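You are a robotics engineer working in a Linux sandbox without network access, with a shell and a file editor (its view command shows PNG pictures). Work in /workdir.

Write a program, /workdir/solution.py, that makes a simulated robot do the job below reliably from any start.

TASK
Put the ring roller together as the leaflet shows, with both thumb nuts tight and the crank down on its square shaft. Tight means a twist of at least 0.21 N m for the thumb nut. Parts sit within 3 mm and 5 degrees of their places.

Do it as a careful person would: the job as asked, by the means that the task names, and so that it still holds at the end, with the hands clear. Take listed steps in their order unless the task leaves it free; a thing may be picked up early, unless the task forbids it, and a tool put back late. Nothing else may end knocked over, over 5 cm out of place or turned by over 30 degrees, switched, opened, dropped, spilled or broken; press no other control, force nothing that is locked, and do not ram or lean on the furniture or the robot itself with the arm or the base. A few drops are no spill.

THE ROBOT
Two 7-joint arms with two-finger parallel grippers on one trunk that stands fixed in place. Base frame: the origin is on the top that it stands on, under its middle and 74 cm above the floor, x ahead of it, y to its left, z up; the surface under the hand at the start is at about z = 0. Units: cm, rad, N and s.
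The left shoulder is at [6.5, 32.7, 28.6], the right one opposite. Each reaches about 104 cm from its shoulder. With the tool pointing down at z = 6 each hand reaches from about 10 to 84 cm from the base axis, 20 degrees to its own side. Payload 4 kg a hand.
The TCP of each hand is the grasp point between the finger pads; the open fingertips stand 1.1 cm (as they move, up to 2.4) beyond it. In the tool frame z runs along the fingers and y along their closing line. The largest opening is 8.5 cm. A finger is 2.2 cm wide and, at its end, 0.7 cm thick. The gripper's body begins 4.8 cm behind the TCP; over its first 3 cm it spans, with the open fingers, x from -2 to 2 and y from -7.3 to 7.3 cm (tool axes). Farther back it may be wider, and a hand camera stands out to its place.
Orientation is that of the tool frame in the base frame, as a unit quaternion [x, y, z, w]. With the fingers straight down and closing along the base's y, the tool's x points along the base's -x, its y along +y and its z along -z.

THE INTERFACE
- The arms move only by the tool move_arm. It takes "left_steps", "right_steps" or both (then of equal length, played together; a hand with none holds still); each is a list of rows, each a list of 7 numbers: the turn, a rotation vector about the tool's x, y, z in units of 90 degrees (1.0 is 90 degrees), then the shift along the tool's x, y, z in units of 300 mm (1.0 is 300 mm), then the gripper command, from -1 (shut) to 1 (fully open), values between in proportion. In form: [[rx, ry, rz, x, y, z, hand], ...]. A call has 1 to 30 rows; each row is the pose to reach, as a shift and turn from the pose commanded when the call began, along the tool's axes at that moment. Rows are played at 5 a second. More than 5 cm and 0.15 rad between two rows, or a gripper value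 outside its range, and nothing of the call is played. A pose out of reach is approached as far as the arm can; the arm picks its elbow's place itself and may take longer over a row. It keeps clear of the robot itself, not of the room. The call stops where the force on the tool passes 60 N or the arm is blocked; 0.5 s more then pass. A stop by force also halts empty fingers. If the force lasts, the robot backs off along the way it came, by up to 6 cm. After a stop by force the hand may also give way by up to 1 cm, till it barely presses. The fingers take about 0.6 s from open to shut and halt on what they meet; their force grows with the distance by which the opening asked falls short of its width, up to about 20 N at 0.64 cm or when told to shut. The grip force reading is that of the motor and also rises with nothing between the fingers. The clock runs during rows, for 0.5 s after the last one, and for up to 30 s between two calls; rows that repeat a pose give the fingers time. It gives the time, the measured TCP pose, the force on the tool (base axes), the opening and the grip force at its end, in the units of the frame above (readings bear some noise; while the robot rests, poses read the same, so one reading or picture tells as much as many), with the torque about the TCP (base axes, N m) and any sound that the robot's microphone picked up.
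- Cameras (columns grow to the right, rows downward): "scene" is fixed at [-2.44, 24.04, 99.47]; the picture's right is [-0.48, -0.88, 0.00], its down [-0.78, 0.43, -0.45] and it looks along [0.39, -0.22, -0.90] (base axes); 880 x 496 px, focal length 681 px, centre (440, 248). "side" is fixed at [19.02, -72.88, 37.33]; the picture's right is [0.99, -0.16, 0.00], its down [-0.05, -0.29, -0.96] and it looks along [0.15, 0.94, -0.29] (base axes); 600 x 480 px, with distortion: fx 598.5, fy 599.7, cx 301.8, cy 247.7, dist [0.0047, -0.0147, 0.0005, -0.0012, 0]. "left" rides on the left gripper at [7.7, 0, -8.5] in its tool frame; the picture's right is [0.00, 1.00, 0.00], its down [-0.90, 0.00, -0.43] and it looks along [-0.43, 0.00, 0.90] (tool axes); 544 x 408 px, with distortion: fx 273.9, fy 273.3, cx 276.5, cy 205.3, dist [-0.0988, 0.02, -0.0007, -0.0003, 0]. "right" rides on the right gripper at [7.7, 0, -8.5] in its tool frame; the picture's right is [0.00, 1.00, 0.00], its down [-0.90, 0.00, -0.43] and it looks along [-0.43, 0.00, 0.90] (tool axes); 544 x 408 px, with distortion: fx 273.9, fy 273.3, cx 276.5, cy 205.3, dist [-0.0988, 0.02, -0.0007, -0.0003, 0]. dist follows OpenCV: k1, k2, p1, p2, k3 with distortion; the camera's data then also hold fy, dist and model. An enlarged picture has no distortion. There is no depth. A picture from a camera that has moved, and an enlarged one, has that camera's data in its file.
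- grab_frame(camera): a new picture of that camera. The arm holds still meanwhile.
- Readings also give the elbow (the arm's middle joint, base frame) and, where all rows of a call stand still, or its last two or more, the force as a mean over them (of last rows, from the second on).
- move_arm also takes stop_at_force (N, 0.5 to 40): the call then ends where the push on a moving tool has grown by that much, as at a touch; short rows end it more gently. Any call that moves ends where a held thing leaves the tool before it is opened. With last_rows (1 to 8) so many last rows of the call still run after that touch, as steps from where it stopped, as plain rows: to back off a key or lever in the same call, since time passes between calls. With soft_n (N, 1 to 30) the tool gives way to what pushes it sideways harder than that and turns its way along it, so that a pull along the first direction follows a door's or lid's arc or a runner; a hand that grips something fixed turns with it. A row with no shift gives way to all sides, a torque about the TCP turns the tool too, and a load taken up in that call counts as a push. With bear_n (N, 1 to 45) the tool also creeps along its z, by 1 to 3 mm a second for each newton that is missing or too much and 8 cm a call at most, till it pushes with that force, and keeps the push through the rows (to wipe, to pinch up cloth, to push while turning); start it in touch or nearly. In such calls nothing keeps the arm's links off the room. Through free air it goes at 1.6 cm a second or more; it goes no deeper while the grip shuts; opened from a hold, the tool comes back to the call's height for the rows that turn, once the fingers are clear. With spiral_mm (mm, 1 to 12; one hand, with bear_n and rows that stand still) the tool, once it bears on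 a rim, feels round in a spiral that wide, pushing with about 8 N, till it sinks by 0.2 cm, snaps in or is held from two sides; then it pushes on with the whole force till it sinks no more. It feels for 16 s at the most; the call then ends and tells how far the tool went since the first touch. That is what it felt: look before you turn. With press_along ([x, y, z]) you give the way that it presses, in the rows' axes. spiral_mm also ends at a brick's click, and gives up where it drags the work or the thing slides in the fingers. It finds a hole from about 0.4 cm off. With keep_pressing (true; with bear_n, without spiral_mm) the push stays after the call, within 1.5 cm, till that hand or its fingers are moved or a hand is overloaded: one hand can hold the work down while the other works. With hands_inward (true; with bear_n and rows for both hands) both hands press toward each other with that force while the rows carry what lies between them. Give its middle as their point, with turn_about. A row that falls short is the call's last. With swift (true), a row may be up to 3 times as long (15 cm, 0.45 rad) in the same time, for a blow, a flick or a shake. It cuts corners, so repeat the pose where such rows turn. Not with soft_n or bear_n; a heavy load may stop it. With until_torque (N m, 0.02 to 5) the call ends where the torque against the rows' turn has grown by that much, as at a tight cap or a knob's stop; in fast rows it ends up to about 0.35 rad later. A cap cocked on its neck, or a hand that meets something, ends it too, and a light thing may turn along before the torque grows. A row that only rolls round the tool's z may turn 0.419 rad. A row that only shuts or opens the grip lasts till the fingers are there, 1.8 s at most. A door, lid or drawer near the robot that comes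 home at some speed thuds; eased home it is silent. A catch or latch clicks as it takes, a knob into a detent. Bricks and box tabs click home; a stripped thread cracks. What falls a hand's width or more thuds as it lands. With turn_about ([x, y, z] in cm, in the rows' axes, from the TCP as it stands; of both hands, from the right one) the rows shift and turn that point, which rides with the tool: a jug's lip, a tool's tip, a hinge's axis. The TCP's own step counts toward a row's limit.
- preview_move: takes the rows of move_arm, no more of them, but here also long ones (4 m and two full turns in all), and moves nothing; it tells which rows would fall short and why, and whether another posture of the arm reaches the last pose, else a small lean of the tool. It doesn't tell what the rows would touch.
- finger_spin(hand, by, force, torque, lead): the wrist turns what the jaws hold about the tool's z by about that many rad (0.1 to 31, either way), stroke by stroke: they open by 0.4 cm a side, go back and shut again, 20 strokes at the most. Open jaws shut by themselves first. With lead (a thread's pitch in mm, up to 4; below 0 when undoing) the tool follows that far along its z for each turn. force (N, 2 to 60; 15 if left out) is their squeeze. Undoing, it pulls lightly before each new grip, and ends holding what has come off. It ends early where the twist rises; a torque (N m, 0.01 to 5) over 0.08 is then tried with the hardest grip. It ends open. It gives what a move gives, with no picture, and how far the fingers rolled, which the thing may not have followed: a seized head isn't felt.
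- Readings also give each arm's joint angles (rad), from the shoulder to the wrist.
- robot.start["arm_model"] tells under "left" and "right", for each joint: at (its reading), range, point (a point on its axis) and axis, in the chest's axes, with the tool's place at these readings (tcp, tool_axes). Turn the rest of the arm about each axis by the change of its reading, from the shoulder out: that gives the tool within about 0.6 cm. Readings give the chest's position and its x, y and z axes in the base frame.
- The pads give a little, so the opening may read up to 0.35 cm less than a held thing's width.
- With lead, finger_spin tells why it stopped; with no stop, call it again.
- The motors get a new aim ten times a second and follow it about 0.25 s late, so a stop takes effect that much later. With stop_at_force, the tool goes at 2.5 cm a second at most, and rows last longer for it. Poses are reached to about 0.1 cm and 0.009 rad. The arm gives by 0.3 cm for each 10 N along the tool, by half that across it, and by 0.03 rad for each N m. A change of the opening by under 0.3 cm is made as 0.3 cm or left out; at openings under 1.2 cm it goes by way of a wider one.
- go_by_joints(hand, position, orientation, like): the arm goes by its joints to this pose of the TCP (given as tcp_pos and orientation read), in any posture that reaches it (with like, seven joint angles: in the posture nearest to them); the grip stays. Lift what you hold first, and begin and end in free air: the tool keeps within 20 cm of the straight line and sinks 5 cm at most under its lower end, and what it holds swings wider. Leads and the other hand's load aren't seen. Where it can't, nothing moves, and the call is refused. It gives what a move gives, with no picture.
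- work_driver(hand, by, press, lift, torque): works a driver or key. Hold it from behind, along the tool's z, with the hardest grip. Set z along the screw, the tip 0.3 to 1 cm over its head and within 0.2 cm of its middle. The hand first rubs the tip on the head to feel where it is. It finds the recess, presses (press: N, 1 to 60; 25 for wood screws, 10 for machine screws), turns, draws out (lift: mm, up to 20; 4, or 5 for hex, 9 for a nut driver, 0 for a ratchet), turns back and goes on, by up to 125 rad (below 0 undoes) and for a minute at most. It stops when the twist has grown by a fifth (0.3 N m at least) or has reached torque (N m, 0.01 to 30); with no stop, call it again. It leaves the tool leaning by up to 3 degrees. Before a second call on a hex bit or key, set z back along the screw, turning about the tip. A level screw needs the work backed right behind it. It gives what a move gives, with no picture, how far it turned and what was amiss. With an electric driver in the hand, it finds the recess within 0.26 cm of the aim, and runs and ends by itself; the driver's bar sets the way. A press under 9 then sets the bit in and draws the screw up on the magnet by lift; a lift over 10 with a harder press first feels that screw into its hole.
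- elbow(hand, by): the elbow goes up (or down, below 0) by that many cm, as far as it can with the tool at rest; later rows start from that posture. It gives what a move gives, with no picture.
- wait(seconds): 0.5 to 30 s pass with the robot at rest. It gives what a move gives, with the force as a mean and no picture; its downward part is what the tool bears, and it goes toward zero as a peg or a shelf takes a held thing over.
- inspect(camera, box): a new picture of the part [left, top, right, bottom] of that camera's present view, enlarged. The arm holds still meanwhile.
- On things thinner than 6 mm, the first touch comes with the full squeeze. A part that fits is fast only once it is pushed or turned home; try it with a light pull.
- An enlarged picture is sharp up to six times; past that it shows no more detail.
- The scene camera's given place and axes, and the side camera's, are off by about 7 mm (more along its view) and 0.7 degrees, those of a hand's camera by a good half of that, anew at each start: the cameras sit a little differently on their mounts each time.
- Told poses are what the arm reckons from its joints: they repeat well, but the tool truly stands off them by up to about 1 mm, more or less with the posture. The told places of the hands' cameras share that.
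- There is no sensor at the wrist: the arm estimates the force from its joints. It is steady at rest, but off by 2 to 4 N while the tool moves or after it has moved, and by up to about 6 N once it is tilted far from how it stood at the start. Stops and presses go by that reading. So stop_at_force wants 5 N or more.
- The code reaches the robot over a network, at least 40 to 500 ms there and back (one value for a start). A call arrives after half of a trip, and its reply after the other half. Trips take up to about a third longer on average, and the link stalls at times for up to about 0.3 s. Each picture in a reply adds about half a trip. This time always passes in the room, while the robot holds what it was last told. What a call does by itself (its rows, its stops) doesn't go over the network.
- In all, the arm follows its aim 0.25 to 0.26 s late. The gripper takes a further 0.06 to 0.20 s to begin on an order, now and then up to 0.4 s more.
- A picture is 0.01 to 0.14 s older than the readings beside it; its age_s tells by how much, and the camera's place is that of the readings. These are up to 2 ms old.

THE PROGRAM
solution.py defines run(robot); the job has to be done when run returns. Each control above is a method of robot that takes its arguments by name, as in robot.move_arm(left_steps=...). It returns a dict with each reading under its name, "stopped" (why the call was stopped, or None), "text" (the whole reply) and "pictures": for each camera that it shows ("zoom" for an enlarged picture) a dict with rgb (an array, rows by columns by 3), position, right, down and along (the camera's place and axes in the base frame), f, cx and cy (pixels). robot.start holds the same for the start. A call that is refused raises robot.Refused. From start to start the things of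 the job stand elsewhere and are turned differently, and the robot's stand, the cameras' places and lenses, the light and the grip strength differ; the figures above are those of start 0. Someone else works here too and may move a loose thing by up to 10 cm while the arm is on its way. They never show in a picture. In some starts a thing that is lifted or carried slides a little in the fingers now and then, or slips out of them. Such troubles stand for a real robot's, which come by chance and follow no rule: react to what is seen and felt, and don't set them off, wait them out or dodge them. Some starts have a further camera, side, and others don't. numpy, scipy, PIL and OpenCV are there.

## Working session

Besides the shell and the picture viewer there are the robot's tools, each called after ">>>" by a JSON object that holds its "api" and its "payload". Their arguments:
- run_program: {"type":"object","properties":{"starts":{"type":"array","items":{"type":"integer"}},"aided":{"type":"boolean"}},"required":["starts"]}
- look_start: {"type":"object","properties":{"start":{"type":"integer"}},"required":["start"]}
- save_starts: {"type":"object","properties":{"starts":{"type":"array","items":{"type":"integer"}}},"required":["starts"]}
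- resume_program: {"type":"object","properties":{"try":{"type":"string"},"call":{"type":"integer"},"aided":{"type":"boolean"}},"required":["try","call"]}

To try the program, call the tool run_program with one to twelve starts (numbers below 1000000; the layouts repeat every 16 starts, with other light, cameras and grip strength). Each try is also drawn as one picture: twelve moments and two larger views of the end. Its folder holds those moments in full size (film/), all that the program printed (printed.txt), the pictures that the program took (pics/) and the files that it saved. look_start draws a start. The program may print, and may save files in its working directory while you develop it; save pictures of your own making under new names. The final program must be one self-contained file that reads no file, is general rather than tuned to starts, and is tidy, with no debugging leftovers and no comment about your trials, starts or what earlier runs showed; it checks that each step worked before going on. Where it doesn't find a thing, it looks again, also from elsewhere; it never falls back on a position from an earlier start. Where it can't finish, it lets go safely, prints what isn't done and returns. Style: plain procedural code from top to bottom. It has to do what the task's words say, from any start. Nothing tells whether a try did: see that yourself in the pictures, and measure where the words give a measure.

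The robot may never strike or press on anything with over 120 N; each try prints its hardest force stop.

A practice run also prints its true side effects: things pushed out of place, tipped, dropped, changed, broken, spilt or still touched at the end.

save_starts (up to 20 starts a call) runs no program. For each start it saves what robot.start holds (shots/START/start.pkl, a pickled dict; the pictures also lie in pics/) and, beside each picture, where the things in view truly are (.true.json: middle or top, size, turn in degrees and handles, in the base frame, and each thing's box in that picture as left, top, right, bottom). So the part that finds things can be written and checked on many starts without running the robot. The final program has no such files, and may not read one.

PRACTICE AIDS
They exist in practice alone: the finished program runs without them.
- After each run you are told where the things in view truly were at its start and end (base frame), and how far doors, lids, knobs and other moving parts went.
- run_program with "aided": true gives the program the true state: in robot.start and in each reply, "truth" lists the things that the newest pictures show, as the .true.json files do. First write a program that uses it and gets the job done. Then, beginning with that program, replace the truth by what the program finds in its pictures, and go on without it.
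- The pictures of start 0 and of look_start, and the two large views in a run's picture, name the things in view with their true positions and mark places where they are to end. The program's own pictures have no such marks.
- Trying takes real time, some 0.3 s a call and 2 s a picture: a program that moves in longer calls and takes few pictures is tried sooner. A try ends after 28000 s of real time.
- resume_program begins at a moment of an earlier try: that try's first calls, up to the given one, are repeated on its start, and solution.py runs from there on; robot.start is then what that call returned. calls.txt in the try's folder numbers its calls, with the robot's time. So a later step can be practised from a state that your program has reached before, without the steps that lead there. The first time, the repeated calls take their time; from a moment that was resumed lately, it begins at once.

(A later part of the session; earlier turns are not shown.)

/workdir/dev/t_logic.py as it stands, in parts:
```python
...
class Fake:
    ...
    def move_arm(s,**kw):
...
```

View /workdir/runs/046_start734/film.png

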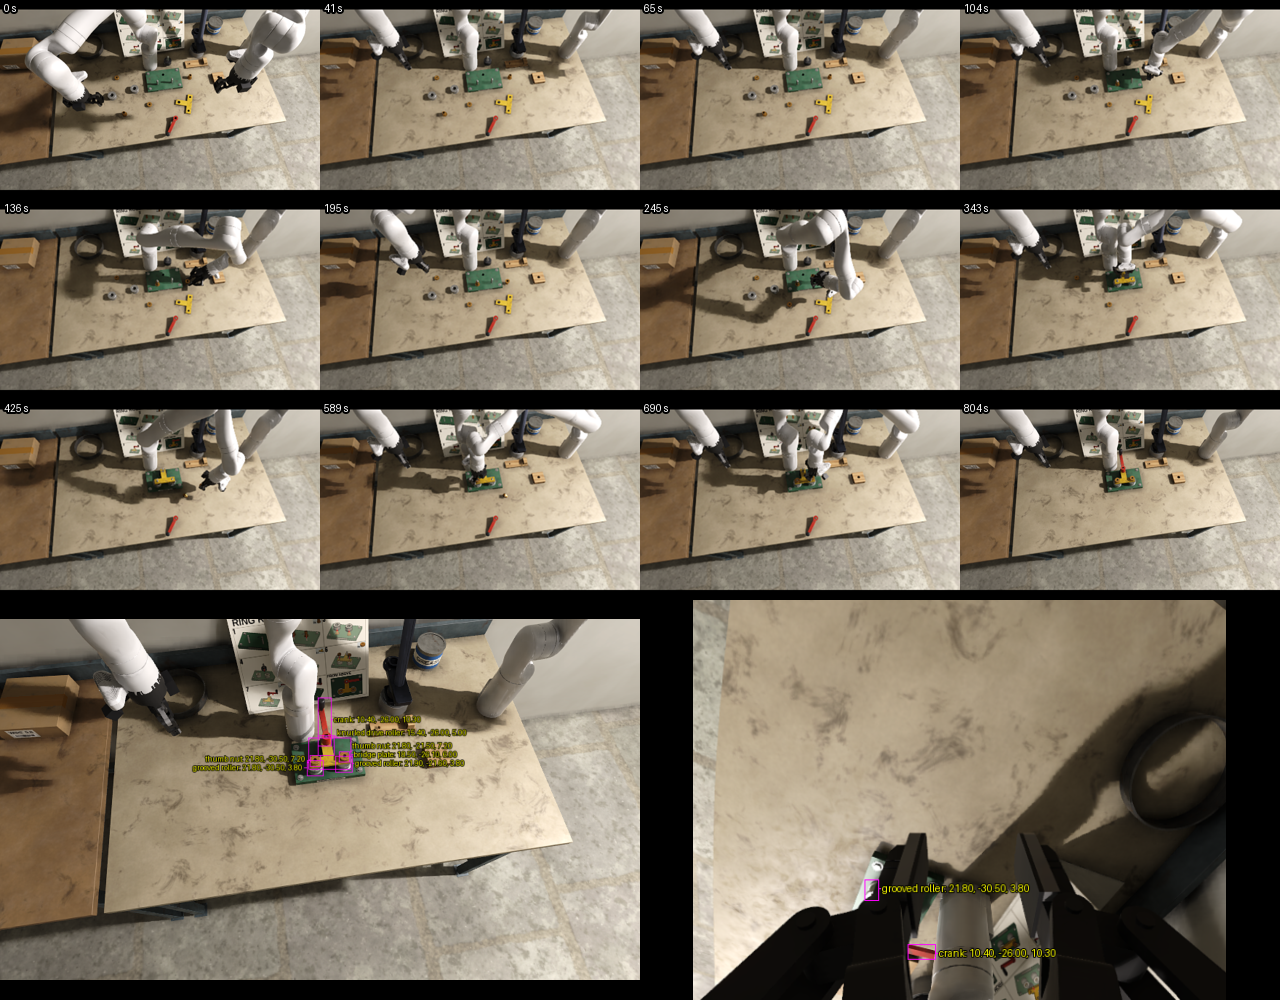

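```bash
cd /workdir && cat src/80_plan.py; sed -n 120,200p dev/hook.py
```

```text
# ---------------------------------------------------------------- choosing a grasp

ALL_ROUND = tuple(range(0, 360, 15))
HOVER = pose((0, 0, -7))
LETTING_GO = 0.9
ROOMS = (dict(margin=1.2, slack=2.0, cost=0.0), dict(margin=0.6, slack=1.4, cost=0.7),
         dict(margin=0.2, slack=0.9, cost=2.0))
HOLDS = dict(bush=(2.0, [(2.1, 1.3, 0), (2.1, 0.35, 2)]), roller=(5.0, [(1.5, 1.3, 0), (1.5, 0.8, 0.5)]),
             drive=(5.0, [(3.3, 1.3, 0), (3.3, 0.7, 0.3)]), nut=(3.0, [(0.95, 0.75, 0), (1.1, 0.25, 1)]))
ENDS = dict(bush=(0, 3.5, 0.5), roller=(0, 3.0, 0.5), drive=(1.8, 4.8, -1.3), nut=(0, 1.5, 0.5))


def grips(point, width, reach, yaws, pitches, cost=0.0, roll=0, aside=0.0):
    """Grasps with the pads' middle line on this point of a part, or aside of it, and the tips that far beyond it."""
    return [dict(tool=pose(point) @ turn("x", roll) @ turn("z", yaw) @ DOWN @ turn("y", pitch)
                 @ pose((-aside * np.sign(pitch), 0, reach - fingertip(width))), width=width, cost=cost)
            for yaw, pitch in product(yaws, pitches)]


def upper_side(thing):
    """For a round part that lies on its side, the direction about its axis that points up; else None."""
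    up = thing["place"][2, :3]
    return np.degrees(np.arctan2(up[1], up[0])) if thing["kind"] in ROUND_PARTS and abs(up[2]) < 0.95 else None


def slanting_grasps(thing):
    """Grasps from straight above at any heading, for a lying part that has no room round it for the usual ones."""
    grasps = []
    for yaw, aside in product(ALL_ROUND, (-0.8, 0, 0.8)):
        tool = inv(thing["place"]) @ pose(middle_of(thing)) @ turn("z", yaw) @ DOWN
        across = carried(inv(tool), thing["shape"]["corners"])[:, 1]
        width, middle = round(np.ptp(across), 1), (across.min() + across.max()) / 2
        grasps.append(dict(tool=tool @ pose((aside, middle, 0.5 - fingertip(width))), width=width, cost=8 + abs(aside)))
    return grasps


def round_grasps(thing):
    """The ways of holding a round part: across it, by its two ends if it lies, and askew so as to turn it over."""
    name, side = thing["kind"], upper_side(thing)
    width, holds = HOLDS[name]
    if side is not None:
        yaws, pitches = (side, side + 180), range(-135, 136, 15)
        low, high, reach = ENDS[name]
        grasps = grips((0, 0, (low + high) / 2), high - low, reach, (0, 180), ALL_ROUND, 4, 90) + slanting_grasps(thing)
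        grasps += grips((0, 0, 2.1), width, 0.45, yaws, (-45, 45), 1, aside=0.55) if name == "bush" else []
    elif tilt(thing["place"]) > 90:
        yaws, pitches = ALL_ROUND, (-150, -135, 135, 150, 180)
        grasps = grips((0, 0, 0.8), width, 0.2, yaws, (-135, 135), aside=0.5) if name == "nut" else []
    else:
        yaws, pitches, grasps = ALL_ROUND, range(-45, 46, 15), []
    return grasps + [grasp for height, reach, cost in holds
                     for grasp in grips((0, 0, height), width, reach, yaws, pitches, cost)]


def grasps_for(thing):
    """The ways of holding a part: the tool's place in the part's frame, the width held, and a cost."""
    if thing["kind"] == "bridge":
        return (grips((3, 0, 0.5), 3.2, 0.35, (0, 180), [0]) + grips((4.2, 0, 0.5), 3.2, 0.35, (0, 180), [0], 2)
                + grips((3.6, 0, 0.7), 3.2, 0.15, (0, 180), (-20, 20), 2)
                + [grasp for y in (-4.2, -3.3, 3.3, 4.2)
                   for grasp in grips((0, y, 0.55), 3.0, 0.2, (90, 270), (-15, 0, 15), 2 * abs(y) - 2)])
    if thing["kind"] == "crank":
        return ([grasp for x, reach, yaw in product((3, 4, 5, 6, 7), (1.2, 0.7, 0.4), (0, 180))
                 for grasp in grips((x, 0, 2.8), 1.75, reach, [yaw], range(-30, 31, 15),
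                                    abs(x - 4.5) / 2 + 1.2 - reach + yaw / 120)]
                + [grasp for x, reach, roll in product((3, 4.5, 6, 7.3), (0.7, -0.05), (-90, 90))
                   for grasp in grips((x, 0, 2.8), 0.76, reach, (0, 180), (-20, 0, 20),
                                      abs(x - 4.5) / 2 + 2 - 1.5 * reach, roll)]
                + [grasp for reach in (1.2, 0.35)
                   for grasp in grips((10.08, 0, 6), 2.28, reach, (90, 270), (-60, -45, -30, 30, 45, 60), 6.2 - reach)])
    return round_grasps(thing)


def room_maps(world, things):
    return height_map(things, [room["margin"] for room in ROOMS], feet(world))


def room_at(maps, place, width, widest):
    """A cost for how little room the hand has at this place, and the opening that it has room for."""
    for heights, room in zip(maps, ROOMS):
        opened = min(width + min(room["slack"], widest), OPEN)
        if all(sunk(heights, place, hand_points(each)) < -0.08 for each in (opened, width + 0.5)):
            return room["cost"], opened
    return np.inf, None


def shun(world, hand, tool, cost):
    """Notes a tool place at which something failed, so that later plans keep away from its like."""
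    world["shunned"][hand].append((tool, cost))


def hardship(world, hand, places):
    """A cost for having the tool at and over these places: strain, lean, and likeness to places that are shunned."""
    costs = np.max([strain(world, hand, each) for each in (places, places @ HOVER, raised(places, 9))], axis=0)
    lean = np.degrees(np.arccos(np.clip(-places[:, 2, 2], -1, 1)))
    shunned = sum(cost * ramp(-norm((places - failed)[:, :3] * (2, 2, 2, 0.1), axis=(1, 2)), -2.5, 0)
                  for failed, cost in world["shunned"][hand])
    return np.where(shunned < 40, costs + lean / 22 + 5 * ramp(lean, 50, 80) + shunned, np.inf)


def best_plan(world, thing, grasps, goals, hands=HANDS):
    """The cheapest hand, grasp and goal for taking a part to one of the goals (cost, place), or None."""
    tools = np.array([grasp["tool"] for grasp in grasps]).reshape(-1, 4, 4)
    starts, ends = thing["place"] @ tools, np.array([place for _, place in goals]).reshape(1, -1, 4, 4) @ tools[:, None]
    rows, columns = np.nonzero((starts[:, 2, 2, None] < -0.3) & (ends[..., 2, 2] < -0.3))
    if not len(rows):
        return None
    ends, goal_costs, costs = ends[rows, columns], np.array([cost for cost, _ in goals])[columns], []
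    for hand in hands:
        taking = hardship(world, hand, starts) + effort(world, hand, starts) + [grasp["cost"] for grasp in grasps]
        carrying = 0.3 * np.abs(joints(world, hand, ends) - joints(world, hand, starts)[rows]).max(1)
        costs.append(taking[rows] + carrying + hardship(world, hand, ends) + goal_costs)
    costs, maps = np.array(costs), room_maps(world, without(world["things"], thing))
    best, least, rooms = None, np.inf, {}
    for side, k in zip(*np.unravel_index(np.argsort(costs, axis=None), costs.shape)):
        if costs[side, k] >= least:
            break
        row, grasp = rows[k], grasps[rows[k]]
        if row not in rooms:
            rooms[row] = (0, OPEN) if thing is world["held"] else room_at(maps, starts[row], grasp["width"], OPEN)
            if rooms[row][1] and touches(thing["shape"], carried(grasp["tool"], hand_points(rooms[row][1])), 0.3):
                rooms[row] = (0 if thing is world["held"] else np.inf), None
        cost = costs[side, k] + rooms[row][0]
        if cost < least:
            cost += room_at(maps, ends[k], grasp["width"], LETTING_GO)[0]
        if cost < least:
            least = cost
            best = dict(cost=cost, hand=hands[side], grasp=grasp["tool"], width=grasp["width"], opening=rooms[row][1],
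                        goal=goals[columns[k]][1])
    return best


def stretch(world, hand, spots):
    """A cost for spots too near this hand's shoulder, or too far from it, for the tool to stand upright there."""
    distance = norm(spots - world["shoulder"][hand][:2], axis=-1)
    return 8 * (ramp(-distance, -31, -24) + ramp(distance, 62, 72))


def stance_costs(world, thing, stance, moves):
    """A cost for leaving a part in this stance after each of these moves: how hard it then is to stand it up."""
    if tilt(stance) < 45:
        return np.zeros(len(moves))
    maps, costs = room_maps(world, without(world["things"], thing)), [np.full(len(moves), 20)]
    for grasp in grasps_for(dict(thing, place=stance)):
        if max(grasp["tool"][2, 2], (stance @ grasp["tool"])[2, 2]) < -0.55:
            tools = np.vstack([moves @ stance, moves @ KINDS[thing["kind"]]["stances"][0][0]]) @ grasp["tool"]
            rooms = [room_at(maps, tool, grasp["width"], OPEN)[0] for tool in tools]
            for hand in HANDS:
                taking, standing = np.split(hardship(world, hand, tools) + rooms, 2)
                costs.append(taking + standing.min() / 2)
    return 15 + np.min(costs, axis=0)


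def free_goals(world, thing):
    """Goals for setting a part down, upright if it can be, on bare table among the other things."""
    name = thing["kind"]
    heights, = height_map(without(world["things"], thing), [thing["shape"]["radius"] + 2.5], feet(world))
    bounds = ConvexHull([middle_of(other)[:2] for other in world["things"] if other["kind"] != "leaflet"]
                        + list(carried(world["plate"], ring(21, 0))[:, :2])).equations
    spots = np.array(list(product(range(14, 54, 2), range(-60, 61, 2))))
    spots = spots[(spots @ bounds[:, :2].T + bounds[:, 2]).max(1) < 2]
    gaps = pick_pixels(cv2.distanceTransform(np.uint8(heights == 0), cv2.DIST_L2, 5), (spots - MAP_CORNER) / MAP_CELL)
    spots, gaps = spots[gaps > 0], gaps[gaps > 0] * MAP_CELL
    space = np.min([norm(spots - foot, axis=1) for foot in feet(world)], axis=0)
    posts = carried(world["plate"], (-3, 0, 0))[:2]
    costs = np.min([stretch(world, hand, spots) + stretch(world, hand, posts) for hand in HANDS], axis=0)
    costs += 3 * ramp(-space, -20, -10) + 3 * ramp(spots[:, 0], 42, 56) + 3 * ramp(-gaps, -6, 0)
    costs += norm(spots - middle_of(thing)[:2], axis=1) / 25
    moves = []
    while len(spots) and len(moves) < 48:
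        spot = spots[costs.argmin()]
        moves += [(costs.min(), pose((*spot, 0)) @ turn("z", yaw)) for yaw in ALL_ROUND[::2]]
        far = norm(spots - spot, axis=1) > 10
        spots, costs = spots[far], costs[far]
    if not moves:
        return []
    costs, moves = map(np.array, zip(*moves))
    spins = ALL_ROUND[::3] if tilt(thing["place"]) > 162 else [-(upper_side(thing) or 0)]
    stances = [stance for stance, _ in KINDS[name]["stances"]]
    stances = [(0, stance, spins) for stance in stances[:1] + (stances[2:] if name == "crank" else stances[1:2])]
    stances.append((12, resting(name, pose(rotation=thing["place"][:3, :3])), [0]))
    goals = []
    for extra, stance, spins in stances:
        totals = extra + costs + stance_costs(world, thing, stance, moves)
        goals += [goal for spin in spins for goal in zip(totals, moves @ stance @ turn("z", spin))]
    return goals


def covers(thing, shape, place):
    """Whether a thing stands over any of this shape at this place."""
    heights, = height_map([thing], [0.2])
    return sunk(heights, place, shape["marks"][:, :3]) > 0.3


    return _gf(thing)
def close_on(world, thing, plan):
    if upper_side(thing) is not None and _W['cfg'].get('slant', 0) > 0: _W['cfg']['slant'] -= 1; dlog('!!! SLANT', plan['width'])
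    return _co(world, thing, plan)
_run = run
def run(robot):
    import json as _js, os as _os
    cfg = _js.load(open('/workdir/dev/cfg.json')) if _os.path.exists('/workdir/dev/cfg.json') else {}
    _W['until'] = cfg.get('until', 99); _W['cfg'] = cfg; t0 = _tm.time()
    if robot.start.get('clock') != 0:
        k, w = _pk.load(open('/workdir/runs/' + cfg['resume'], 'rb')); w = _fat(w); w.setdefault('shunned', dict(left=[], right=[])); w['robot'] = _Rec(robot); _W['world'] = w; _W['skip'] = k
        if 'left_tcp_pos' in robot.start: w['reading'] = robot.start
        w['robot'].n = int(cfg['resume'].split('_')[-1][:-4])
        globals().update(wake=lambda r: w, clear_view=lambda w: 0, find_bench=lambda w: 1, calibrate=lambda w: 1)
    try:
        _run(robot)
    finally:
        _pk.dump(_slim(_W['world']), open('world.pkl', 'wb')); print('clock', _W.get('clock'), 'real %.0f' % (_tm.time() - t0))
_sh = shun
def shun(world, hand, tool, cost):
    dlog('  <shun>', hand, tool[:3, 3], cost, _sys._getframe(1).f_code.co_name); _sh(world, hand, tool, cost)

_fp2, _fg = fit_part, free_goals
def fit_part(world, name, seat):
    global free_goals
    k = next(i for i, (n, s) in enumerate(STEPS) if s is seat)
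    if _W.get('skip', 0) <= k < _W.get('until', 99) and _W['cfg'].get('plant') and loose(world, name) and _W.setdefault('planted', 0) < _W['cfg']['plant'] and k not in _W.setdefault('steps_seen', []):
        _W['steps_seen'].append(k)
        t = min(loose(world, name), key=lambda t: min(norm(middle_of(t)[:2] - f) for f in feet(world)))
        gap = lambda p: min(norm(carried(p, t['shape']['middle'])[:2] - f) for f in feet(world))
        if gap(t['place']) < 21 and tilt(t['place']) < 17:
            H, = height_map(without(world['things'], t), [1.0], feet(world)); opts = []
            for _ in range(60):
                a, d = _RNG.random() * 6.283, _RNG.uniform(6, 10); sh = pose((d * np.cos(a), d * np.sin(a), 0)); pl = sh @ t['place']; m = carried(pl, t['shape']['middle'])
                if sunk(H, pl, t['shape']['marks'][:, :3]) < .15 and m[0] > 0: opts.append((gap(pl) + .5 * m[0] + 2 * _RNG.random(), sh @ t['place']))
            for _, pl in sorted(opts, key=lambda o: o[0])[:25]:
                goals = [(0, pl @ turn('z', y)) for y in (ALL_ROUND if name in ROUND_PARTS else [0])]
                if _bp(world, t, grasps_for(t), goals):
                    stale = dict(t); free_goals = lambda w, th: goals; dlog('!!! PLANT', name, middle_of(t), '->', carried(pl, t['shape']['middle']))
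                    set_aside(world, t); free_goals = _fg; park_both(world); _W['planted'] += 1
                    new = [o for o in loose(world, name) if norm(o['place'][:2, 3] - pl[:2, 3]) < 3]
                    if new: world['things'] = without(world['things'], *new) + [stale]
                    world['shunned'] = dict(left=[], right=[]); dlog('!!! PLANTED', len(new)); break
    return _fp2(world, name, seat)
```

```bash
cd /workdir && cat > solution.py <<'E'
def run(robot):
    s = robot.start
    print(s["text"][:1500])
    for hand in ("left", "right"):
        print(hand, s[hand + "_tcp_pos"], s[hand + "_orientation"], s[hand + "_joint angles"], s[hand + "_gripper_width"])
    hand = min(("left", "right"), key=lambda h: s[h + "_tcp_pos"][2])
    for t in (0.42, 0.38):
        r = robot.finger_spin(hand=hand, by=13, lead=1.5, torque=t)
        print("STOPPED", r["stopped"]); print(r["text"][:1500])
E
sed -n 150,212p runs/046_start725/calls.txt | awk '{printf "%s:%s:%s  ", $1,$2,substr($4,1,4)} END {print ""}'
```

```text
150:254.4:insp  151:258.1:move  152:259.7:move  153:262.7:move  154:262.9:insp  155:263.4:insp  156:264.9:move  157:266.1:move  158:267.0:move  159:267.1:insp  160:268.5:move  161:269.3:move  162:270.5:move  163:271.6:move  164:275.1:move  165:276.2:move  166:279.8:move  167:281.0:move  168:284.5:move  169:286.0:move  170:289.5:move  171:290.6:move  172:294.2:move  173:295.4:move  174:299.0:move  175:300.2:move  176:303.8:move  177:304.8:move  178:308.4:move  179:309.5:move  180:313.0:move  181:314.7:move  182:318.2:move  183:319.4:move  184:322.9:move  185:324.6:move  186:328.1:move  187:329.2:move  188:332.7:move  189:334.3:move  190:337.9:move  191:339.2:move  192:343.0:move  193:344.1:move  194:347.5:move  195:348.6:move  196:352.2:move  197:353.3:move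  198:355.5:move  199:444.4:fing  200:446.6:fing  201:448.8:fing  202:450.9:fing  203:453.1:fing  204:455.3:fing  205:456.4:move  206:457.6:move  207:457.8:insp  208:458.1:insp  209:460.4:move  210:460.6:insp  211:464.6:move  212:465.8:move  
```

>>> {"api": "resume_program", "payload": {"try": "046_start725", "call": 198, "aided": true}}

```text
start 725: the program ran to its end; ended at 438 s after 2 calls; force stops 0; side effects: none; picture: runs/047_start725/film.png
truly, at the start (base frame, cm): bronze bush middle [20.7, 9.5, 1.8], turned -74.0 degrees; grooved roller middle [11.4, 44.9, 1.5], turned -75.0 degrees; bronze bush middle [14.7, 20.4, 1.8], turned -138.0 degrees; grooved roller middle [30.1, 33.7, 1.5], turned 14.0 degrees; knurled drive roller middle [40.9, -20.1, 4.5], turned 169.0 degrees; bridge plate middle [17.8, -5.1, 0.5], turned 8.0 degrees; crank middle [35.9, 22.9, 3.8], turned 147.0 degrees; thumb nut middle [27.9, 51.3, 0.8], turned -173.0 degrees; thumb nut middle [26.7, 42.1, 0.8], turned -28.0 degrees; leaflet middle [60.7, 6.0, 13.3], turned -84.0 degrees; crank rest middle [40.5, -7.5, 1.8], turned -90.0 degrees; rolled steel ring middle [63.9, 62.9, 2.4], turned -79.0 degrees; rolled steel ring middle [64.0, 63.0, 0.8], turned -90.0 degrees; roller rest middle [27.5, -19.0, 1.1], turned -90.0 degrees
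truly, at the end (base frame, cm): bronze bush middle [28.2, 11.6, 3.8], turned -77.0 degrees; grooved roller middle [28.2, 11.6, 3.8], turned 176.0 degrees; bronze bush middle [28.2, 20.5, 3.8], turned -138.0 degrees; grooved roller middle [28.1, 20.5, 3.8], turned 29.0 degrees; knurled drive roller middle [34.6, 16.0, 5.0], turned 179.0 degrees; bridge plate middle [31.5, 16.1, 6.0], turned -90.0 degrees; crank middle [35.9, 22.9, 3.8], turned 147.0 degrees; thumb nut middle [28.2, 20.5, 7.2], turned -172.0 degrees; thumb nut middle [20.2, -4.1, 0.8], turned -117.0 degrees; crank rest middle [40.5, -7.5, 1.8], turned -90.0 degrees; leaflet middle [60.7, 6.0, 13.3], turned -84.0 degrees; roller rest middle [27.5, -19.0, 1.1], turned -90.0 degrees
w: [15.2, 23.6, 68.59]
right_tcp_pos: [20.04, -63.99, 32.43]
right_orientation: [0.843, -0.537, 0.002, -0.002]
right_force: [-1.5, 3.0, -1.2]
right_moment: [-0.38, -0.18, -0.14]
right_gripper_width: 5.79
right_grasp_force: 0.0
right_joint angles: [-1.391, 0.091, -0.264, 1.71, 0.019, 1.342, -0.01]
right_elbow: [6.12, -36.7, 70.5]
left joints allow a turn about the tool's z of: [5.236, -4.363]
chest position: [0.0, 0.0, 28.58]
chest axes: [[1.0, 0.0, 0.0], [0.0, 1.0, 0.0], [0.0, 0.0, 1.0]]
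left [28.16, 20.52, 9.07] [1.0, 0.005, 0.001, 0.003] [0.845, 0.311, 0.421, 2.433, -0.309, 0.436, -0.171] 3.92
right [20.04, -63.99, 32.43] [0.843, -0.537, 0.002, -0.002] [-1.391, 0.091, -0.264, 1.71, 0.019, 1.342, -0.01] 5.79
STOPPED the twist at the wrist rose to the torque asked for
clock: 373.2
left_tcp_pos: [28.18, 20.46, 8.93]
left_orientation: [-0.45, 0.893, 0.0, -0.003]
left_force: [-0.5, -0.4, -0.5]
left_mean force: [-0.57, -0.46, -0.67]
left_moment: [0.07, 0.0, 0.06]
left_gripper_width: 4.56
left_grasp_force: 0.1
left_joint angles: [0.267, 0.33, -0.288, 2.407, 0.209, 0.428, 1.475]
left_elbow: [19.1, 30.01, 68.48]
right_tcp_pos: [20.05, -63.99, 32.42]
right_orientation: [0.843, -0.537, 0.001, -0.002]
right_force: [-1.4, 3.1, -1.1]
right_mean force: [-1.44, 3.02, -1.11]
right_moment: [-0.41, -0.17, -0.13]
right_gripper_width: 5.79
right_grasp_force: 0.2
right_joint angles: [-1.391, 0.091, -0.262, 1.71, 0.019, 1.342, -0.009]
right_elbow: [6.12, -36.7, 70.5]
chest position: [0.0, 0.0, 28.58]
chest axes: [[1.0, 0.0, 0.0], [0.0, 1.0, 0.0], [0.0, 0.0, 1.0]]
fingers rolled: 2.95
strokes: 3
stopped: the twist at the wrist rose to the torque asked for
STOPPED None
clock: 437.9
left_tcp_pos: [28.28, 20.53, 8.89]
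left_orientation: [0.836, 0.548, -0.006, 0.001]
left_force: [-0.1, -0.8, 0.5]
left_mean force: [-0.15, -0.88, 0.44]
left_moment: [0.07, -0.02, 0.14]
left_gripper_width: 4.45
left_grasp_force: 0.1
left_joint angles: [-0.353, 1.326, -1.833, 2.388, 1.21, 1.555, 3.058]
left_elbow: [43.7, 48.29, 39.42]
right_tcp_pos: [20.04, -64.0, 32.42]
right_orientation: [0.843, -0.537, 0.001, -0.002]
right_force: [-1.2, 3.2, -0.9]
right_mean force: [-1.21, 3.16, -0.94]
right_moment: [-0.39, -0.1, -0.09]
right_gripper_width: 5.79
right_grasp_force: 0.0
right_joint angles: [-1.391, 0.091, -0.262, 1.71, 0.019, 1.342, -0.009]
right_elbow: [6.12, -36.7, 70.5]
chest position: [0.0, 0.0, 28.58]
chest axes: [[1.0, 0.0, 0.0], [0.0, 1.0, 0.0], [0.0, 0.0, 1.0]]
fingers rolled: 12.235
strokes: 7
```

```bash
cd /workdir && cat > solution.py <<'E'
def run(robot):
    s = robot.start
    print(s["stopped"], [l for l in s["text"].split("\n") if not l.startswith(("right", "chest"))])
    r = robot.finger_spin(hand="left", by=13, lead=1.5, torque=0.38)
    print("STOPPED", r["stopped"], [l for l in r["text"].split("\n") if not l.startswith(("right", "chest"))])
E
cat src/22_robot.py src/60_motion.py
```

```text
# ---------------------------------------------------------------- the robot's own shape

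UPPER_ARM, FOREARM, WRIST = 42.08, 31.44, 30.95
OPEN = 8.5
COLUMN = 5.0


def fingertip(width):
    """How far the fingertips stand beyond the TCP at this opening."""
    return np.sqrt(5.7 ** 2 - (width / 2 - 0.6) ** 2) - 3.28


def finger_boxes(width):
    """Boxes, as ranges of x, y and z in the tool frame, that fill the fingers at this opening."""
    half, tip = width / 2, fingertip(width)
    one = [((-1.1, 1.1), (half, half + 0.7), (tip - 3.7, tip)),
           ((-0.8, 0.8), (half, half + 1.25), (tip - 3.7, tip - 0.6)),
           ((-1.35, 1.35), (half + 0.3, half + 3.0), (tip - 5.5, tip - 3.7))]
    return one + [(xs, (-ys[1], -ys[0]), zs) for xs, ys, zs in one]


def body_boxes(width):
    span = 5.9 + 0.16 * width
    return [((-2, 2), (-4, 4), (-7.8, -4.7)), ((-2, 2), (-span, span), (-9.5, fingertip(width) - 7)),
            ((-5.4, 3.8), (-3.8, 3.8), (-13, -7.8)), ((3.8, 9.8), (-1.6, 1.6), (-12, -8.1)),
            ((-4.6, 7.8), (-4.6, 4.6), (-17, -13)), ((-4.6, 4.6), (-4.6, 4.6), (-35, -17))]


def box_points(boxes, spacing):
    """Points on the faces of these boxes."""
    clouds = []
    for box in boxes:
        grid = np.array(list(product(*(np.linspace(low, high, int((high - low) / spacing) + 2) for low, high in box))))
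        clouds.append(grid[((grid == grid.min(0)) | (grid == grid.max(0))).any(1)])
    return np.vstack(clouds)


@cache
def hand_points(width):
    return np.vstack([box_points(finger_boxes(width), 0.6), box_points(body_boxes(width), 1.2)])


def other_than(hand):
    return HANDS[hand == "left"]


def tool_place(world, hand):
    reading = world["reading"]
    return pose(reading[hand + "_tcp_pos"], Rotation.from_quat(reading[hand + "_orientation"]).as_matrix())


def opening(world, hand):
    return world["reading"][hand + "_gripper_width"]


def robot_balls(world, camera):
    """Balls (x, y, z, radius) that fill the robot, but for the hand that carries this camera."""
    limbs = [((0, 0, 0), (0, 0, 20), 4.5), ((5, 0, 6.5), (-10, 0, 5), 4.2)]
    for hand in HANDS:
        shoulder, tool = world["shoulder"][hand], tool_place(world, hand)
        elbow, wrist = world["reading"][hand + "_elbow"], carried(tool, (0, 0, -WRIST))
        limbs += [(shoulder * (1, 1, 0.1), shoulder, 5.0), (shoulder, elbow, 6.0)]
        if hand != camera:
            limbs += [(elbow, wrist, 6.0), (wrist, carried(tool, (0, 0, -2)), 6.0),
                      (carried(tool, (4, 0, -15)), carried(tool, (8, 0, -10)), 4.5)]
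    return np.vstack([np.c_[np.linspace(start, end, 12), np.full(12, radius)] for start, end, radius in limbs])


# ---------------------------------------------------------------- moving the arms

DOWN = turn("y", 180)
HIGH = 32.5
MAP_CORNER, MAP_CELL, MAP_SIZE = np.array([-40.0, -110.0]), 0.2, (700, 1100)


def joints(world, hand, places):
    """The joint angles that reach these tool places with the elbow up, the third joint at zero left out."""
    places = np.reshape(places, (-1, 4, 4))
    wrist = places[:, :3, 3] - WRIST * places[:, :3, 2] - world["shoulder"][hand]
    span = norm(wrist, axis=1)
    swing = np.arctan2(wrist[:, 1], wrist[:, 0])
    elbow = np.arccos(np.clip((span ** 2 - UPPER_ARM ** 2 - FOREARM ** 2) / (2 * UPPER_ARM * FOREARM), -1, 1))
    lean = np.arccos(wrist[:, 2] / span) - np.arctan2(FOREARM * np.sin(elbow), UPPER_ARM + FOREARM * np.cos(elbow))
    rest = Rotation.from_euler("ZY", np.c_[swing, lean + elbow]).inv().as_matrix() @ places[:, :3, :3] * (-1, -1, 1)
    side = np.where(rest[:, 0, 2] >= 0, 1, -1)
    twisted = np.arctan2(side * rest[:, 1, 2], side * rest[:, 0, 2])
    bend = side * np.arccos(np.clip(rest[:, 2, 2], -1, 1))
    roll = np.arctan2(side * rest[:, 2, 1], -side * rest[:, 2, 0])
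    return np.c_[swing, lean, elbow, twisted, bend, roll]


def tool_axes(angles):
    forearm = Rotation.from_euler("ZY", np.c_[angles[:, 0], angles[:, 1] + angles[:, 2]])
    return (forearm * Rotation.from_euler("ZYZ", angles[:, 3:] + (0, 0, np.pi))).as_matrix()


def joints_now(world, hand):
    """The joint angles for where the tool is, with the wrist rolled as far as it really is, even past half a turn."""
    angles = joints(world, hand, tool_place(world, hand))[0]
    roll = world["reading"][hand + "_joint angles"][6] * np.sign(world["shoulder"][hand][1])
    angles[5] = np.unwrap([roll, angles[5]])[1]
    return angles


def as_read(world, hand, angles):
    """What the seven joints read at these angles with the elbow up; the two arms are mirror images."""
    side = np.sign(world["shoulder"][hand][1])
    return np.insert(angles, 2, 0) * (-side, 1, 0, 1, side, 1, side)


def wound_up(world, hand):
    """By how many rad the arm has strayed from its posture with the elbow up."""
    return np.abs(world["reading"][hand + "_joint angles"] - as_read(world, hand, joints_now(world, hand))).max()


def strain(world, hand, places):
    """A cost that grows as the arm nears the other arm, a straight wrist or its joints' limits; infinite at those."""
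    angles = joints(world, hand, places)
    gaps = norm((np.array(places) @ (0, 0, -WRIST, 1))[:, :2] - world["shoulder"][other_than(hand)][:2], axis=1)
    swing, _, elbow, twisted, bend, roll = np.abs(angles).T
    nearness = np.c_[ramp(swing, 1.6, 2.4), ramp(elbow, 2.2, 2.48), ramp(-elbow, -0.8, -0.3), ramp(bend, 1.6, 1.98),
                     ramp(roll, 1.7, 2.8)]
    costs = 2 * (nearness ** 2).sum(1) + 0.4 * twisted + 3 * ramp(-angles[:, 4], -0.5, 0) + 8 * ramp(-gaps, -11.5, -10)
    return np.where(nearness.max(1) < 1, costs, np.inf)


def feet(world):
    """Where the two arms and the mast stand on the table."""
    return [shoulder[:2] for shoulder in world["shoulder"].values()] + [np.zeros(2)]


def height_map(things, margins, columns=()):
    """Maps of how high the things, the wall and the robot's columns stand, each widened by one of the margins."""
    pieces = [carried(thing["place"], piece["corners"]) for thing in things for piece in thing["shape"]["solids"]]
    pieces += [ring(COLUMN, 45, *at) for at in columns]
    for thing in things:
        if thing["kind"] == "leaflet":
            square = pose(carried(thing["place"], (25, 0, 0))) @ turn("z", 90 * round(heading(thing["place"]) / 90))
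            pieces.append(carried(square, list(product((0, 40), (-150, 150), [50]))))
    heights = np.zeros(MAP_SIZE[::-1], np.float32)
    for corners in sorted(pieces, key=lambda corners: corners[:, 2].max()):
        fill_hull(heights, (corners[:, :2] - MAP_CORNER) / MAP_CELL, corners[:, 2].max())
    return [grown(heights, margin / MAP_CELL) for margin in margins]


def sunk(heights, place, points):
    """How far the deepest of these points lies under the height map when carried to this place."""
    points = carried(place, points)
    return (pick_pixels(heights, (points[:, :2] - MAP_CORNER) / MAP_CELL) - points[:, 2]).max()


def rows_between(start, path, step):
    """The path as evenly spaced places that are near enough together to be rows."""
    places = [start] + list(path)
    legs = [untwist(inv(a) @ b) for a, b in zip(places, places[1:])]
    times = np.cumsum([0] + [max(norm(leg[:3]) / 0.135, norm(leg[3:]) / step, 1e-6) for leg in legs])
    rows = []
    for time in np.linspace(0, times[-1], int(np.ceil(times[-1])) + 1)[1:]:
        k = min(np.searchsorted(times, time, "right"), len(legs)) - 1
        rows.append(places[k] @ twist(legs[k] * (time - times[k]) / (times[k + 1] - times[k])))
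    return rows


def steps(world, hand, places):
    """These tool places as rows for move_arm."""
    back, units = inv(tool_place(world, hand)), np.repeat([np.pi / 2, 30], 3)
    return [[*(untwist(back @ place) / units).tolist(), world["grip"][hand]] for place in places]


def set_grip(world, hand, width):
    world["grip"][hand] = float(np.clip(2 * width / OPEN - 1, -1, 1))


def move(world, hand, path, step=4.5, **options):
    """Takes the tool along the path; False if it was stopped, fell short or lost what it held."""
    rows = rows_between(tool_place(world, hand), path, step)
    while rows:
        now, rows = rows[:22], rows[22:]
        world["reading"] = world["robot"].move_arm(**{hand + "_steps": steps(world, hand, now)}, **options)
        error = untwist(inv(now[-1]) @ tool_place(world, hand))
        if world["reading"]["stopped"] or norm(error[:3]) > 0.06 or norm(error[3:]) > 0.8:
            return False
    return True


def grip(world, hand, width):
    set_grip(world, hand, width)
    move(world, hand, [tool_place(world, hand)])


def stroke(world, hand, angle, advance=0.0):
    """Rolls the tool about its own axis by this many rad while it advances that far along it."""
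    shares = np.linspace(0, 1, int(abs(angle) / 0.41) + 2)[1:]
    rows = [[0, 0, share * angle / (np.pi / 2), 0, 0, share * advance / 30, world["grip"][hand]] for share in shares]
    world["reading"] = world["robot"].move_arm(**{hand + "_steps": rows})


def wind_wrist(world, hand, roll):
    stroke(world, hand, roll - joints_now(world, hand)[5])


def eased(needs, slope):
    """The least values along a path that meet the needs and change no faster than the slope."""
    apart = np.abs(np.subtract.outer(np.arange(len(needs)), np.arange(len(needs))))
    return np.maximum((needs - slope * np.maximum(apart - 2, 0)).max(1), 0)


def route(world, hand, goal, points):
    """A path of tool places that never overwinds the wrist and takes these tool points clear of everything."""
    start, angles = tool_place(world, hand), np.vstack([joints_now(world, hand), joints(world, hand, goal)])
    wrists = np.array([carried(place, (0, 0, -WRIST)) for place in (start, goal)]) - world["shoulder"][hand]
    length = max(norm(wrists[1] - wrists[0]), norm((goal - start)[:3, 3]), 12 * np.abs(angles[1] - angles[0]).max())
    count = int(length / 1.5) + 2
    line = np.linspace(*wrists, count)
    line[:, :2] *= np.maximum(min(32, *norm(wrists[:, :2], axis=1)) / norm(line[:, :2], axis=1, keepdims=True), 1)
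    path = [pose(wrist + world["shoulder"][hand], axes) @ pose((0, 0, WRIST))
            for wrist, axes in zip(line, tool_axes(np.linspace(*angles, count)))]
    for foot in feet(world):
        away = unit(np.array([carried(place, (0, 0, -8))[:2] for place in path]) - foot)
        gaps = [(carried(place, points)[:, :2] - foot) @ np.c_[way, way[::-1] * (1, -1)]
                for place, way in zip(path, away)]
        needs = np.array([(COLUMN + 3 - gap[np.abs(gap[:, 1]) < COLUMN + 1, 0]).max(initial=0) for gap in gaps])
        needs = np.minimum(needs, 1.5 * np.minimum(np.arange(count), np.arange(count)[::-1]))
        path = [pose((*(way * push), 0)) @ place for place, way, push in zip(path, away, eased(needs, 1))]
    path = [start] + path + [goal]
    heights, = height_map(world["things"], [1.0])
    heights = np.maximum(heights, 1.5 if world["held"] else 7.5)
    needs = np.array([min(sunk(heights, place, points) + 2.5, 35) for place in path])
    return [raised(place, lift) for place, lift in zip(path, eased(needs, 1.5))] + [goal]


def tool_points(world, hand):
    """Points on the hand and on what it holds, in the tool frame."""
    held = world["held"]
    if held and held["hand"] == hand:
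        return np.vstack([hand_points(held["width"]), carried(inv(held["grasp"]), held["shape"]["marks"][:, :3])])
    return np.vstack([hand_points(OPEN), box_points(finger_boxes(3.0), 1.0) + (0, 0, 1)])


def fly(world, hand, goal):
    return move(world, hand, route(world, hand, goal, tool_points(world, hand)))


def lift(world, hand):
    """Takes the tool straight up till it is above all things, if need be with the wrist eased and the elbow raised."""
    for stuck in (False, True):
        if stuck:
            wind_wrist(world, hand, np.clip(joints_now(world, hand)[5], -1.5, 1.5))
            world["reading"] = world["robot"].elbow(hand=hand, by=30)
        tool = tool_place(world, hand)
        if tool[2, 3] > HIGH - 2 or move(world, hand, [raised(tool, HIGH - tool[2, 3])]):
            return True
    return False


def park(world, hand):
    """Takes the arm out to its side, by its joints if it has wound itself up; False if it doesn't get there."""
    side = np.sign(world["shoulder"][hand][1])
    place = pose((*world["shoulder"][hand][:2] + (14, 31 * side), HIGH)) @ turn("z", 180 + 65 * side) @ DOWN
    for _ in range(2):
        if world["parked"][hand]:
            break
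        fly(world, hand, place)
        if lift(world, hand) and wound_up(world, hand) > 1.3:
            with suppress(world["robot"].Refused):
                world["reading"] = world["robot"].go_by_joints(
                    hand=hand, like=as_read(world, hand, joints(world, hand, place)[0]).tolist(),
                    position=place[:3, 3].tolist(), orientation=Rotation.from_matrix(place[:3, :3]).as_quat().tolist())
        world["parked"][hand] = norm((tool_place(world, hand) - place)[:3, 3]) < 10
    return world["parked"][hand]


def park_both(world):
    for hand in HANDS:
        park(world, hand)


def travel(world, hand, goal):
    """Takes the tool over the things to a place in free air, the other arm having made way; False if it can't."""
    if not park(world, other_than(hand)):
        return False
    if wound_up(world, hand) > 2.2 and not world["held"]:
        park(world, hand)
    world["parked"][hand] = False
    arrived = fly(world, hand, goal)
    if not arrived and wound_up(world, hand) > 1.3 and opening(world, hand) > 0.3:
        park(world, hand)
        world["parked"][hand] = False
        arrived = fly(world, hand, goal)
    return arrived
```

>>> {"api": "resume_program", "payload": {"try": "046_start725", "call": 199, "aided": true}}

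```text
start 725: the program ran to its end; ended at 447 s after 1 calls; force stops 0; side effects: none; picture: runs/048_start725/film.png
truly, at the start (base frame, cm): bronze bush middle [20.7, 9.5, 1.8], turned -74.0 degrees; grooved roller middle [11.4, 44.9, 1.5], turned -75.0 degrees; bronze bush middle [14.7, 20.4, 1.8], turned -138.0 degrees; grooved roller middle [30.1, 33.7, 1.5], turned 14.0 degrees; knurled drive roller middle [40.9, -20.1, 4.5], turned 169.0 degrees; bridge plate middle [17.8, -5.1, 0.5], turned 8.0 degrees; crank middle [35.9, 22.9, 3.8], turned 147.0 degrees; thumb nut middle [27.9, 51.3, 0.8], turned -173.0 degrees; thumb nut middle [26.7, 42.1, 0.8], turned -28.0 degrees; leaflet middle [60.7, 6.0, 13.3], turned -84.0 degrees; crank rest middle [40.5, -7.5, 1.8], turned -90.0 degrees; rolled steel ring middle [63.9, 62.9, 2.4], turned -79.0 degrees; rolled steel ring middle [64.0, 63.0, 0.8], turned -90.0 degrees; roller rest middle [27.5, -19.0, 1.1], turned -90.0 degrees
truly, at the end (base frame, cm): grooved roller middle [28.2, 11.6, 3.8], turned 176.0 degrees; grooved roller middle [28.1, 20.5, 3.8], turned 29.0 degrees; knurled drive roller middle [34.6, 16.0, 5.0], turned 179.0 degrees; bridge plate middle [31.6, 16.1, 6.0], turned -90.0 degrees; crank middle [35.9, 22.9, 3.8], turned 147.0 degrees; thumb nut middle [28.2, 20.5, 7.2], turned -172.0 degrees; thumb nut middle [20.2, -4.1, 0.8], turned -117.0 degrees; crank rest middle [40.5, -7.5, 1.8], turned -90.0 degrees; leaflet middle [60.7, 6.0, 13.3], turned -84.0 degrees; roller rest middle [27.5, -19.0, 1.1], turned -90.0 degrees
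the grip shut on nothing ['clock: 444.4', 'left_tcp_pos: [28.69, 17.08, 8.89]', 'left_orientation: [-0.554, 0.832, -0.001, -0.001]', 'left_force: [-0.6, -0.6, 0.3]', 'left_mean force: [-0.55, -0.69, 0.69]', 'left_moment: [0.21, -0.19, 0.12]', 'left_gripper_width: 0.0', 'left_grasp_force: 12.5', 'left_joint angles: [-0.054, 0.501, -0.867, 2.332, 0.714, 0.588, 0.595]', 'left_elbow: [25.67, 34.81, 65.68]', 'fingers rolled: 11.188', 'strokes: 6', 'stopped: the grip shut on nothing']
STOPPED the jaws are shut, and hold nothing ['clock: 446.6', 'left_tcp_pos: [28.68, 17.09, 8.89]', 'left_orientation: [-0.554, 0.832, -0.001, -0.001]', 'left_force: [-0.6, -0.7, 0.3]', 'left_mean force: [-0.57, -0.67, 0.54]', 'left_moment: [0.22, -0.21, 0.12]', 'left_gripper_width: 0.0', 'left_grasp_force: 12.5', 'left_joint angles: [-0.054, 0.501, -0.867, 2.332, 0.714, 0.588, 0.595]', 'left_elbow: [25.67, 34.81, 65.68]', 'fingers rolled: 0.0', 'strokes: 0', 'stopped: the jaws are shut, and hold nothing']
```

```bash
cd /workdir && grep -h "finger_spin" runs/*/log.txt | sed -E "s/.*'by': ([0-9.]+).*'torque': ([0-9.]+)\}.*q (\[[^]]*\]) (.*)fingers rolled: ([-0-9.]+) \| strokes: ([0-9]+).*/\1 \2 \5 \6 \4/" | cut -c1-60 > /tmp/spins.txt; wc -l /tmp/spins.txt; python - <<'E'
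import numpy as np, collections
rows=[l.split(None,4) for l in open('/tmp/spins.txt') if l[0].isdigit()]
c=collections.Counter((r[0],r[1],(r[4].strip()[:30] if len(r)>4 else '')) for r in rows)
for k,v in sorted(c.items()): print(k,v)
a=np.array([float(r[2]) for r in rows if r[0]=='13' and r[1]=='0.42' and len(r)>4 and 'twist' in r[4]])
print(np.sort(a).round(1))
E
grep -h "finger_spin" runs/03[0-9]*/log.txt | tail -12 | cut -c1-330
```

```text
118 /tmp/spins.txt
('12', '0.3', '') 3
('12', '0.3', 'the twist at the wrist rose to') 4
('13', '0.3', 'the twist at the wrist rose to') 2
('13', '0.33', '') 1
('13', '0.33', 'the twist at the wrist rose to') 16
('13', '0.34', '') 2
('13', '0.34', 'the twist at the wrist rose to') 4
('13', '0.38', '') 6
('13', '0.38', 'the twist at the wrist rose to') 5
('13', '0.42', '') 10
('13', '0.42', 'it turns too hard, or the stro') 1
('13', '0.42', 'the twist at the wrist rose to') 61
('25', '0.3', '') 2
('25', '0.3', 'the twist at the wrist rose to') 1
[ 1.7  1.7  2.   2.   2.1  2.1  2.1  2.1  2.1  2.1  2.1  2.1  2.1  2.1
  2.1  2.1  2.1  2.1  2.1  2.1  2.2  2.2  2.2  2.2  2.2  2.3  2.4  2.4
  2.5  2.5  2.5  2.5  2.5  2.5  2.5  2.6  2.6  2.6  2.6  2.6  2.6  2.7
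  3.   3.1  3.1  3.1  3.2  3.3  3.6  3.6  3.7  3.7  4.6  5.2  5.4  5.4
  5.7  6.5  7.6  9.8 11.2]
[ 373.4] #187 finger_spin right 0 {'hand': 'right', 'by': 13, 'lead': 1.5, 'torque': 0.42} p [23.19, 5.39, 9.08] w 4.49 F [-0.4, 1.2, -0.1] Mz 0.07 q [ 1.   0.6 -0.2  1.9  0.2  0.7 -0.8] the twist at the wrist rose to the torque asked for fingers rolled: 2.094 | strokes: 3 | stopped: 
[ 522.8] #254 finger_spin right 0 {'hand': 'right', 'by': 13, 'lead': 1.5, 'torque': 0.42} p [23.15, -3.59, 9.08] w 4.56 F [0.4, 0.2, -1.1] Mz -0.03 q [ 1.2  0.4  0.1  2.2 -0.1  0.6 -1.2] the twist at the wrist rose to the torque asked for fingers rolled: 2.164 | strokes: 3 | stopped: 
[ 399.6] #181 finger_spin right 0 {'hand': 'right', 'by': 13, 'lead': 1.5, 'torque': 0.42} p [28.15, 0.53, 9.04] w 4.45 F [-0.9, 0.1, -0.7] Mz -0.1 q [ 0.8  0.5 -0.2  2.   0.2  0.7 -0.9] the twist at the wrist rose to the torque asked for fingers rolled: 2.059 | strokes: 3 | stopped: 
[ 534.6] #236 finger_spin right 0 {'hand': 'right', 'by': 13, 'lead': 1.5, 'torque': 0.42} p [28.23, -8.47, 9.08] w 4.47 F [-0.1, 0.4, -1.0] Mz -0.22 q [ 1.   0.4  0.2  2.2 -0.1  0.5 -1. ] the twist at the wrist rose to the torque asked for fingers rolled: 2.566 | strokes: 3 | stopped: 
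[ 434.6] #201 finger_spin left 0 {'hand': 'left', 'by': 13, 'lead': 1.5, 'torque': 0.42} p [21.85, -30.53, 8.87] w 4.56 F [-0.2, 0.7, 0.3] Mz 0.08 q [ 1.5  1.   0.4  0.9 -0.3  1.3 -0.3] the twist at the wrist rose to the torque asked for fingers rolled: 4.59 | strokes: 8 | stopped: 
[ 622.6] #267 finger_spin left 0 {'hand': 'left', 'by': 13, 'lead': 1.5, 'torque': 0.42} p [21.69, -21.49, 9.11] w 4.6 F [0.7, 0.2, 0.4] Mz -0.05 q [ 0.9  1.  -0.8  1.3  0.7  1.1  2.2]  fingers rolled: 9.023 | strokes: 7
[ 696.9] #268 finger_spin left 0 {'hand': 'left', 'by': 13, 'lead': 1.5, 'torque': 0.38} p [21.79, -21.51, 9.15] w 4.48 F [1.1, 1.6, 0.1] Mz 0.08 q [ 1.   0.9 -0.6  1.3  0.5  1.1  1.3]  fingers rolled: 11.292 | strokes: 7
[ 708.8] #269 finger_spin left 0 {'hand': 'left', 'by': 13, 'lead': 1.5, 'torque': 0.34} p [21.8, -21.51, 9.13] w 4.48 F [0.4, 0.8, 0.2] Mz -0.14 q [ 1.   0.9 -0.6  1.3  0.5  1.1  1.4] the twist at the wrist rose to the torque asked for fingers rolled: 0.035 | strokes: 2 | stopped: 
[ 443.8] #200 finger_spin left 0 {'hand': 'left', 'by': 13, 'lead': 1.5, 'torque': 0.42} p [28.3, 20.37, 8.98] w 4.55 F [-0.1, 1.5, 2.7] Mz 0.07 q [ 0.5  0.3 -0.   2.4  0.   0.4  0.8] the twist at the wrist rose to the torque asked for fingers rolled: 2.094 | strokes: 3 | stopped: 
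[ 575.8] #255 finger_spin left 0 {'hand': 'left', 'by': 13, 'lead': 1.5, 'torque': 0.42} p [28.25, 11.38, 9.04] w 4.55 F [-0.1, 1.5, 1.7] Mz 0.06 q [ 0.8  0.4  0.   2.3 -0.   0.5  0.8] the twist at the wrist rose to the torque asked for fingers rolled: 2.129 | strokes: 3 | stopped: 
[ 426.1] #222 finger_spin right 0 {'hand': 'right', 'by': 13, 'lead': 1.5, 'torque': 0.42} p [28.18, 0.58, 9.06] w 4.48 F [-1.1, 0.8, 0.0] Mz -0.04 q [ 0.9  0.5 -0.1  2.   0.1  0.7 -1.2] the twist at the wrist rose to the torque asked for fingers rolled: 2.548 | strokes: 3 | stopped: 
[ 616.2] #315 finger_spin right 0 {'hand': 'right', 'by': 13, 'lead': 1.5, 'torque': 0.42} p [28.22, -8.4, 9.07] w 4.6 F [-1.7, 0.0, -0.1] Mz -0.2 q [ 0.7  0.4 -0.2  2.2  0.1  0.5 -1.2] the twist at the wrist rose to the torque asked for fingers rolled: 2.234 | strokes: 3 | stopped: 
```

```bash
cd /workdir && cat > solution.py <<'E'
import numpy as np
def show(tag, r):
    print(tag, r["clock"], r["left_tcp_pos"], "w", r["left_gripper_width"], np.round(r["left_joint angles"], 1), r["stopped"], [l for l in r["text"].split("\n") if l.startswith(("fingers", "strokes"))],
          [(t.get("turn"), t.get("middle")) for t in (r.get("truth") or []) if "nut" in str(t.get("name"))])
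def roll(robot, r, to):
    a = to - r["left_joint angles"][6]
    n = int(abs(a) / 0.41) + 1
    return robot.move_arm(left_steps=[[0, 0, a * (k + 1) / n / (np.pi / 2), 0, 0, 0, 2 * 3.9 / 8.5 - 1] for k in range(n)])
def run(robot):
    r = robot.start
    for by, t in ((3, .42), (3, .42), (3, .6), (3, .6), (4, .6), (2, .6), (2, .42), (2, .38), (2, .34), (2, .3)):
        r = roll(robot, r, -1.5); show("  roll", r)
        r = robot.finger_spin(hand="left", by=by, lead=1.5, torque=t); show("spin %s %s" % (by, t), r)
E
```

```text
(no output)
```

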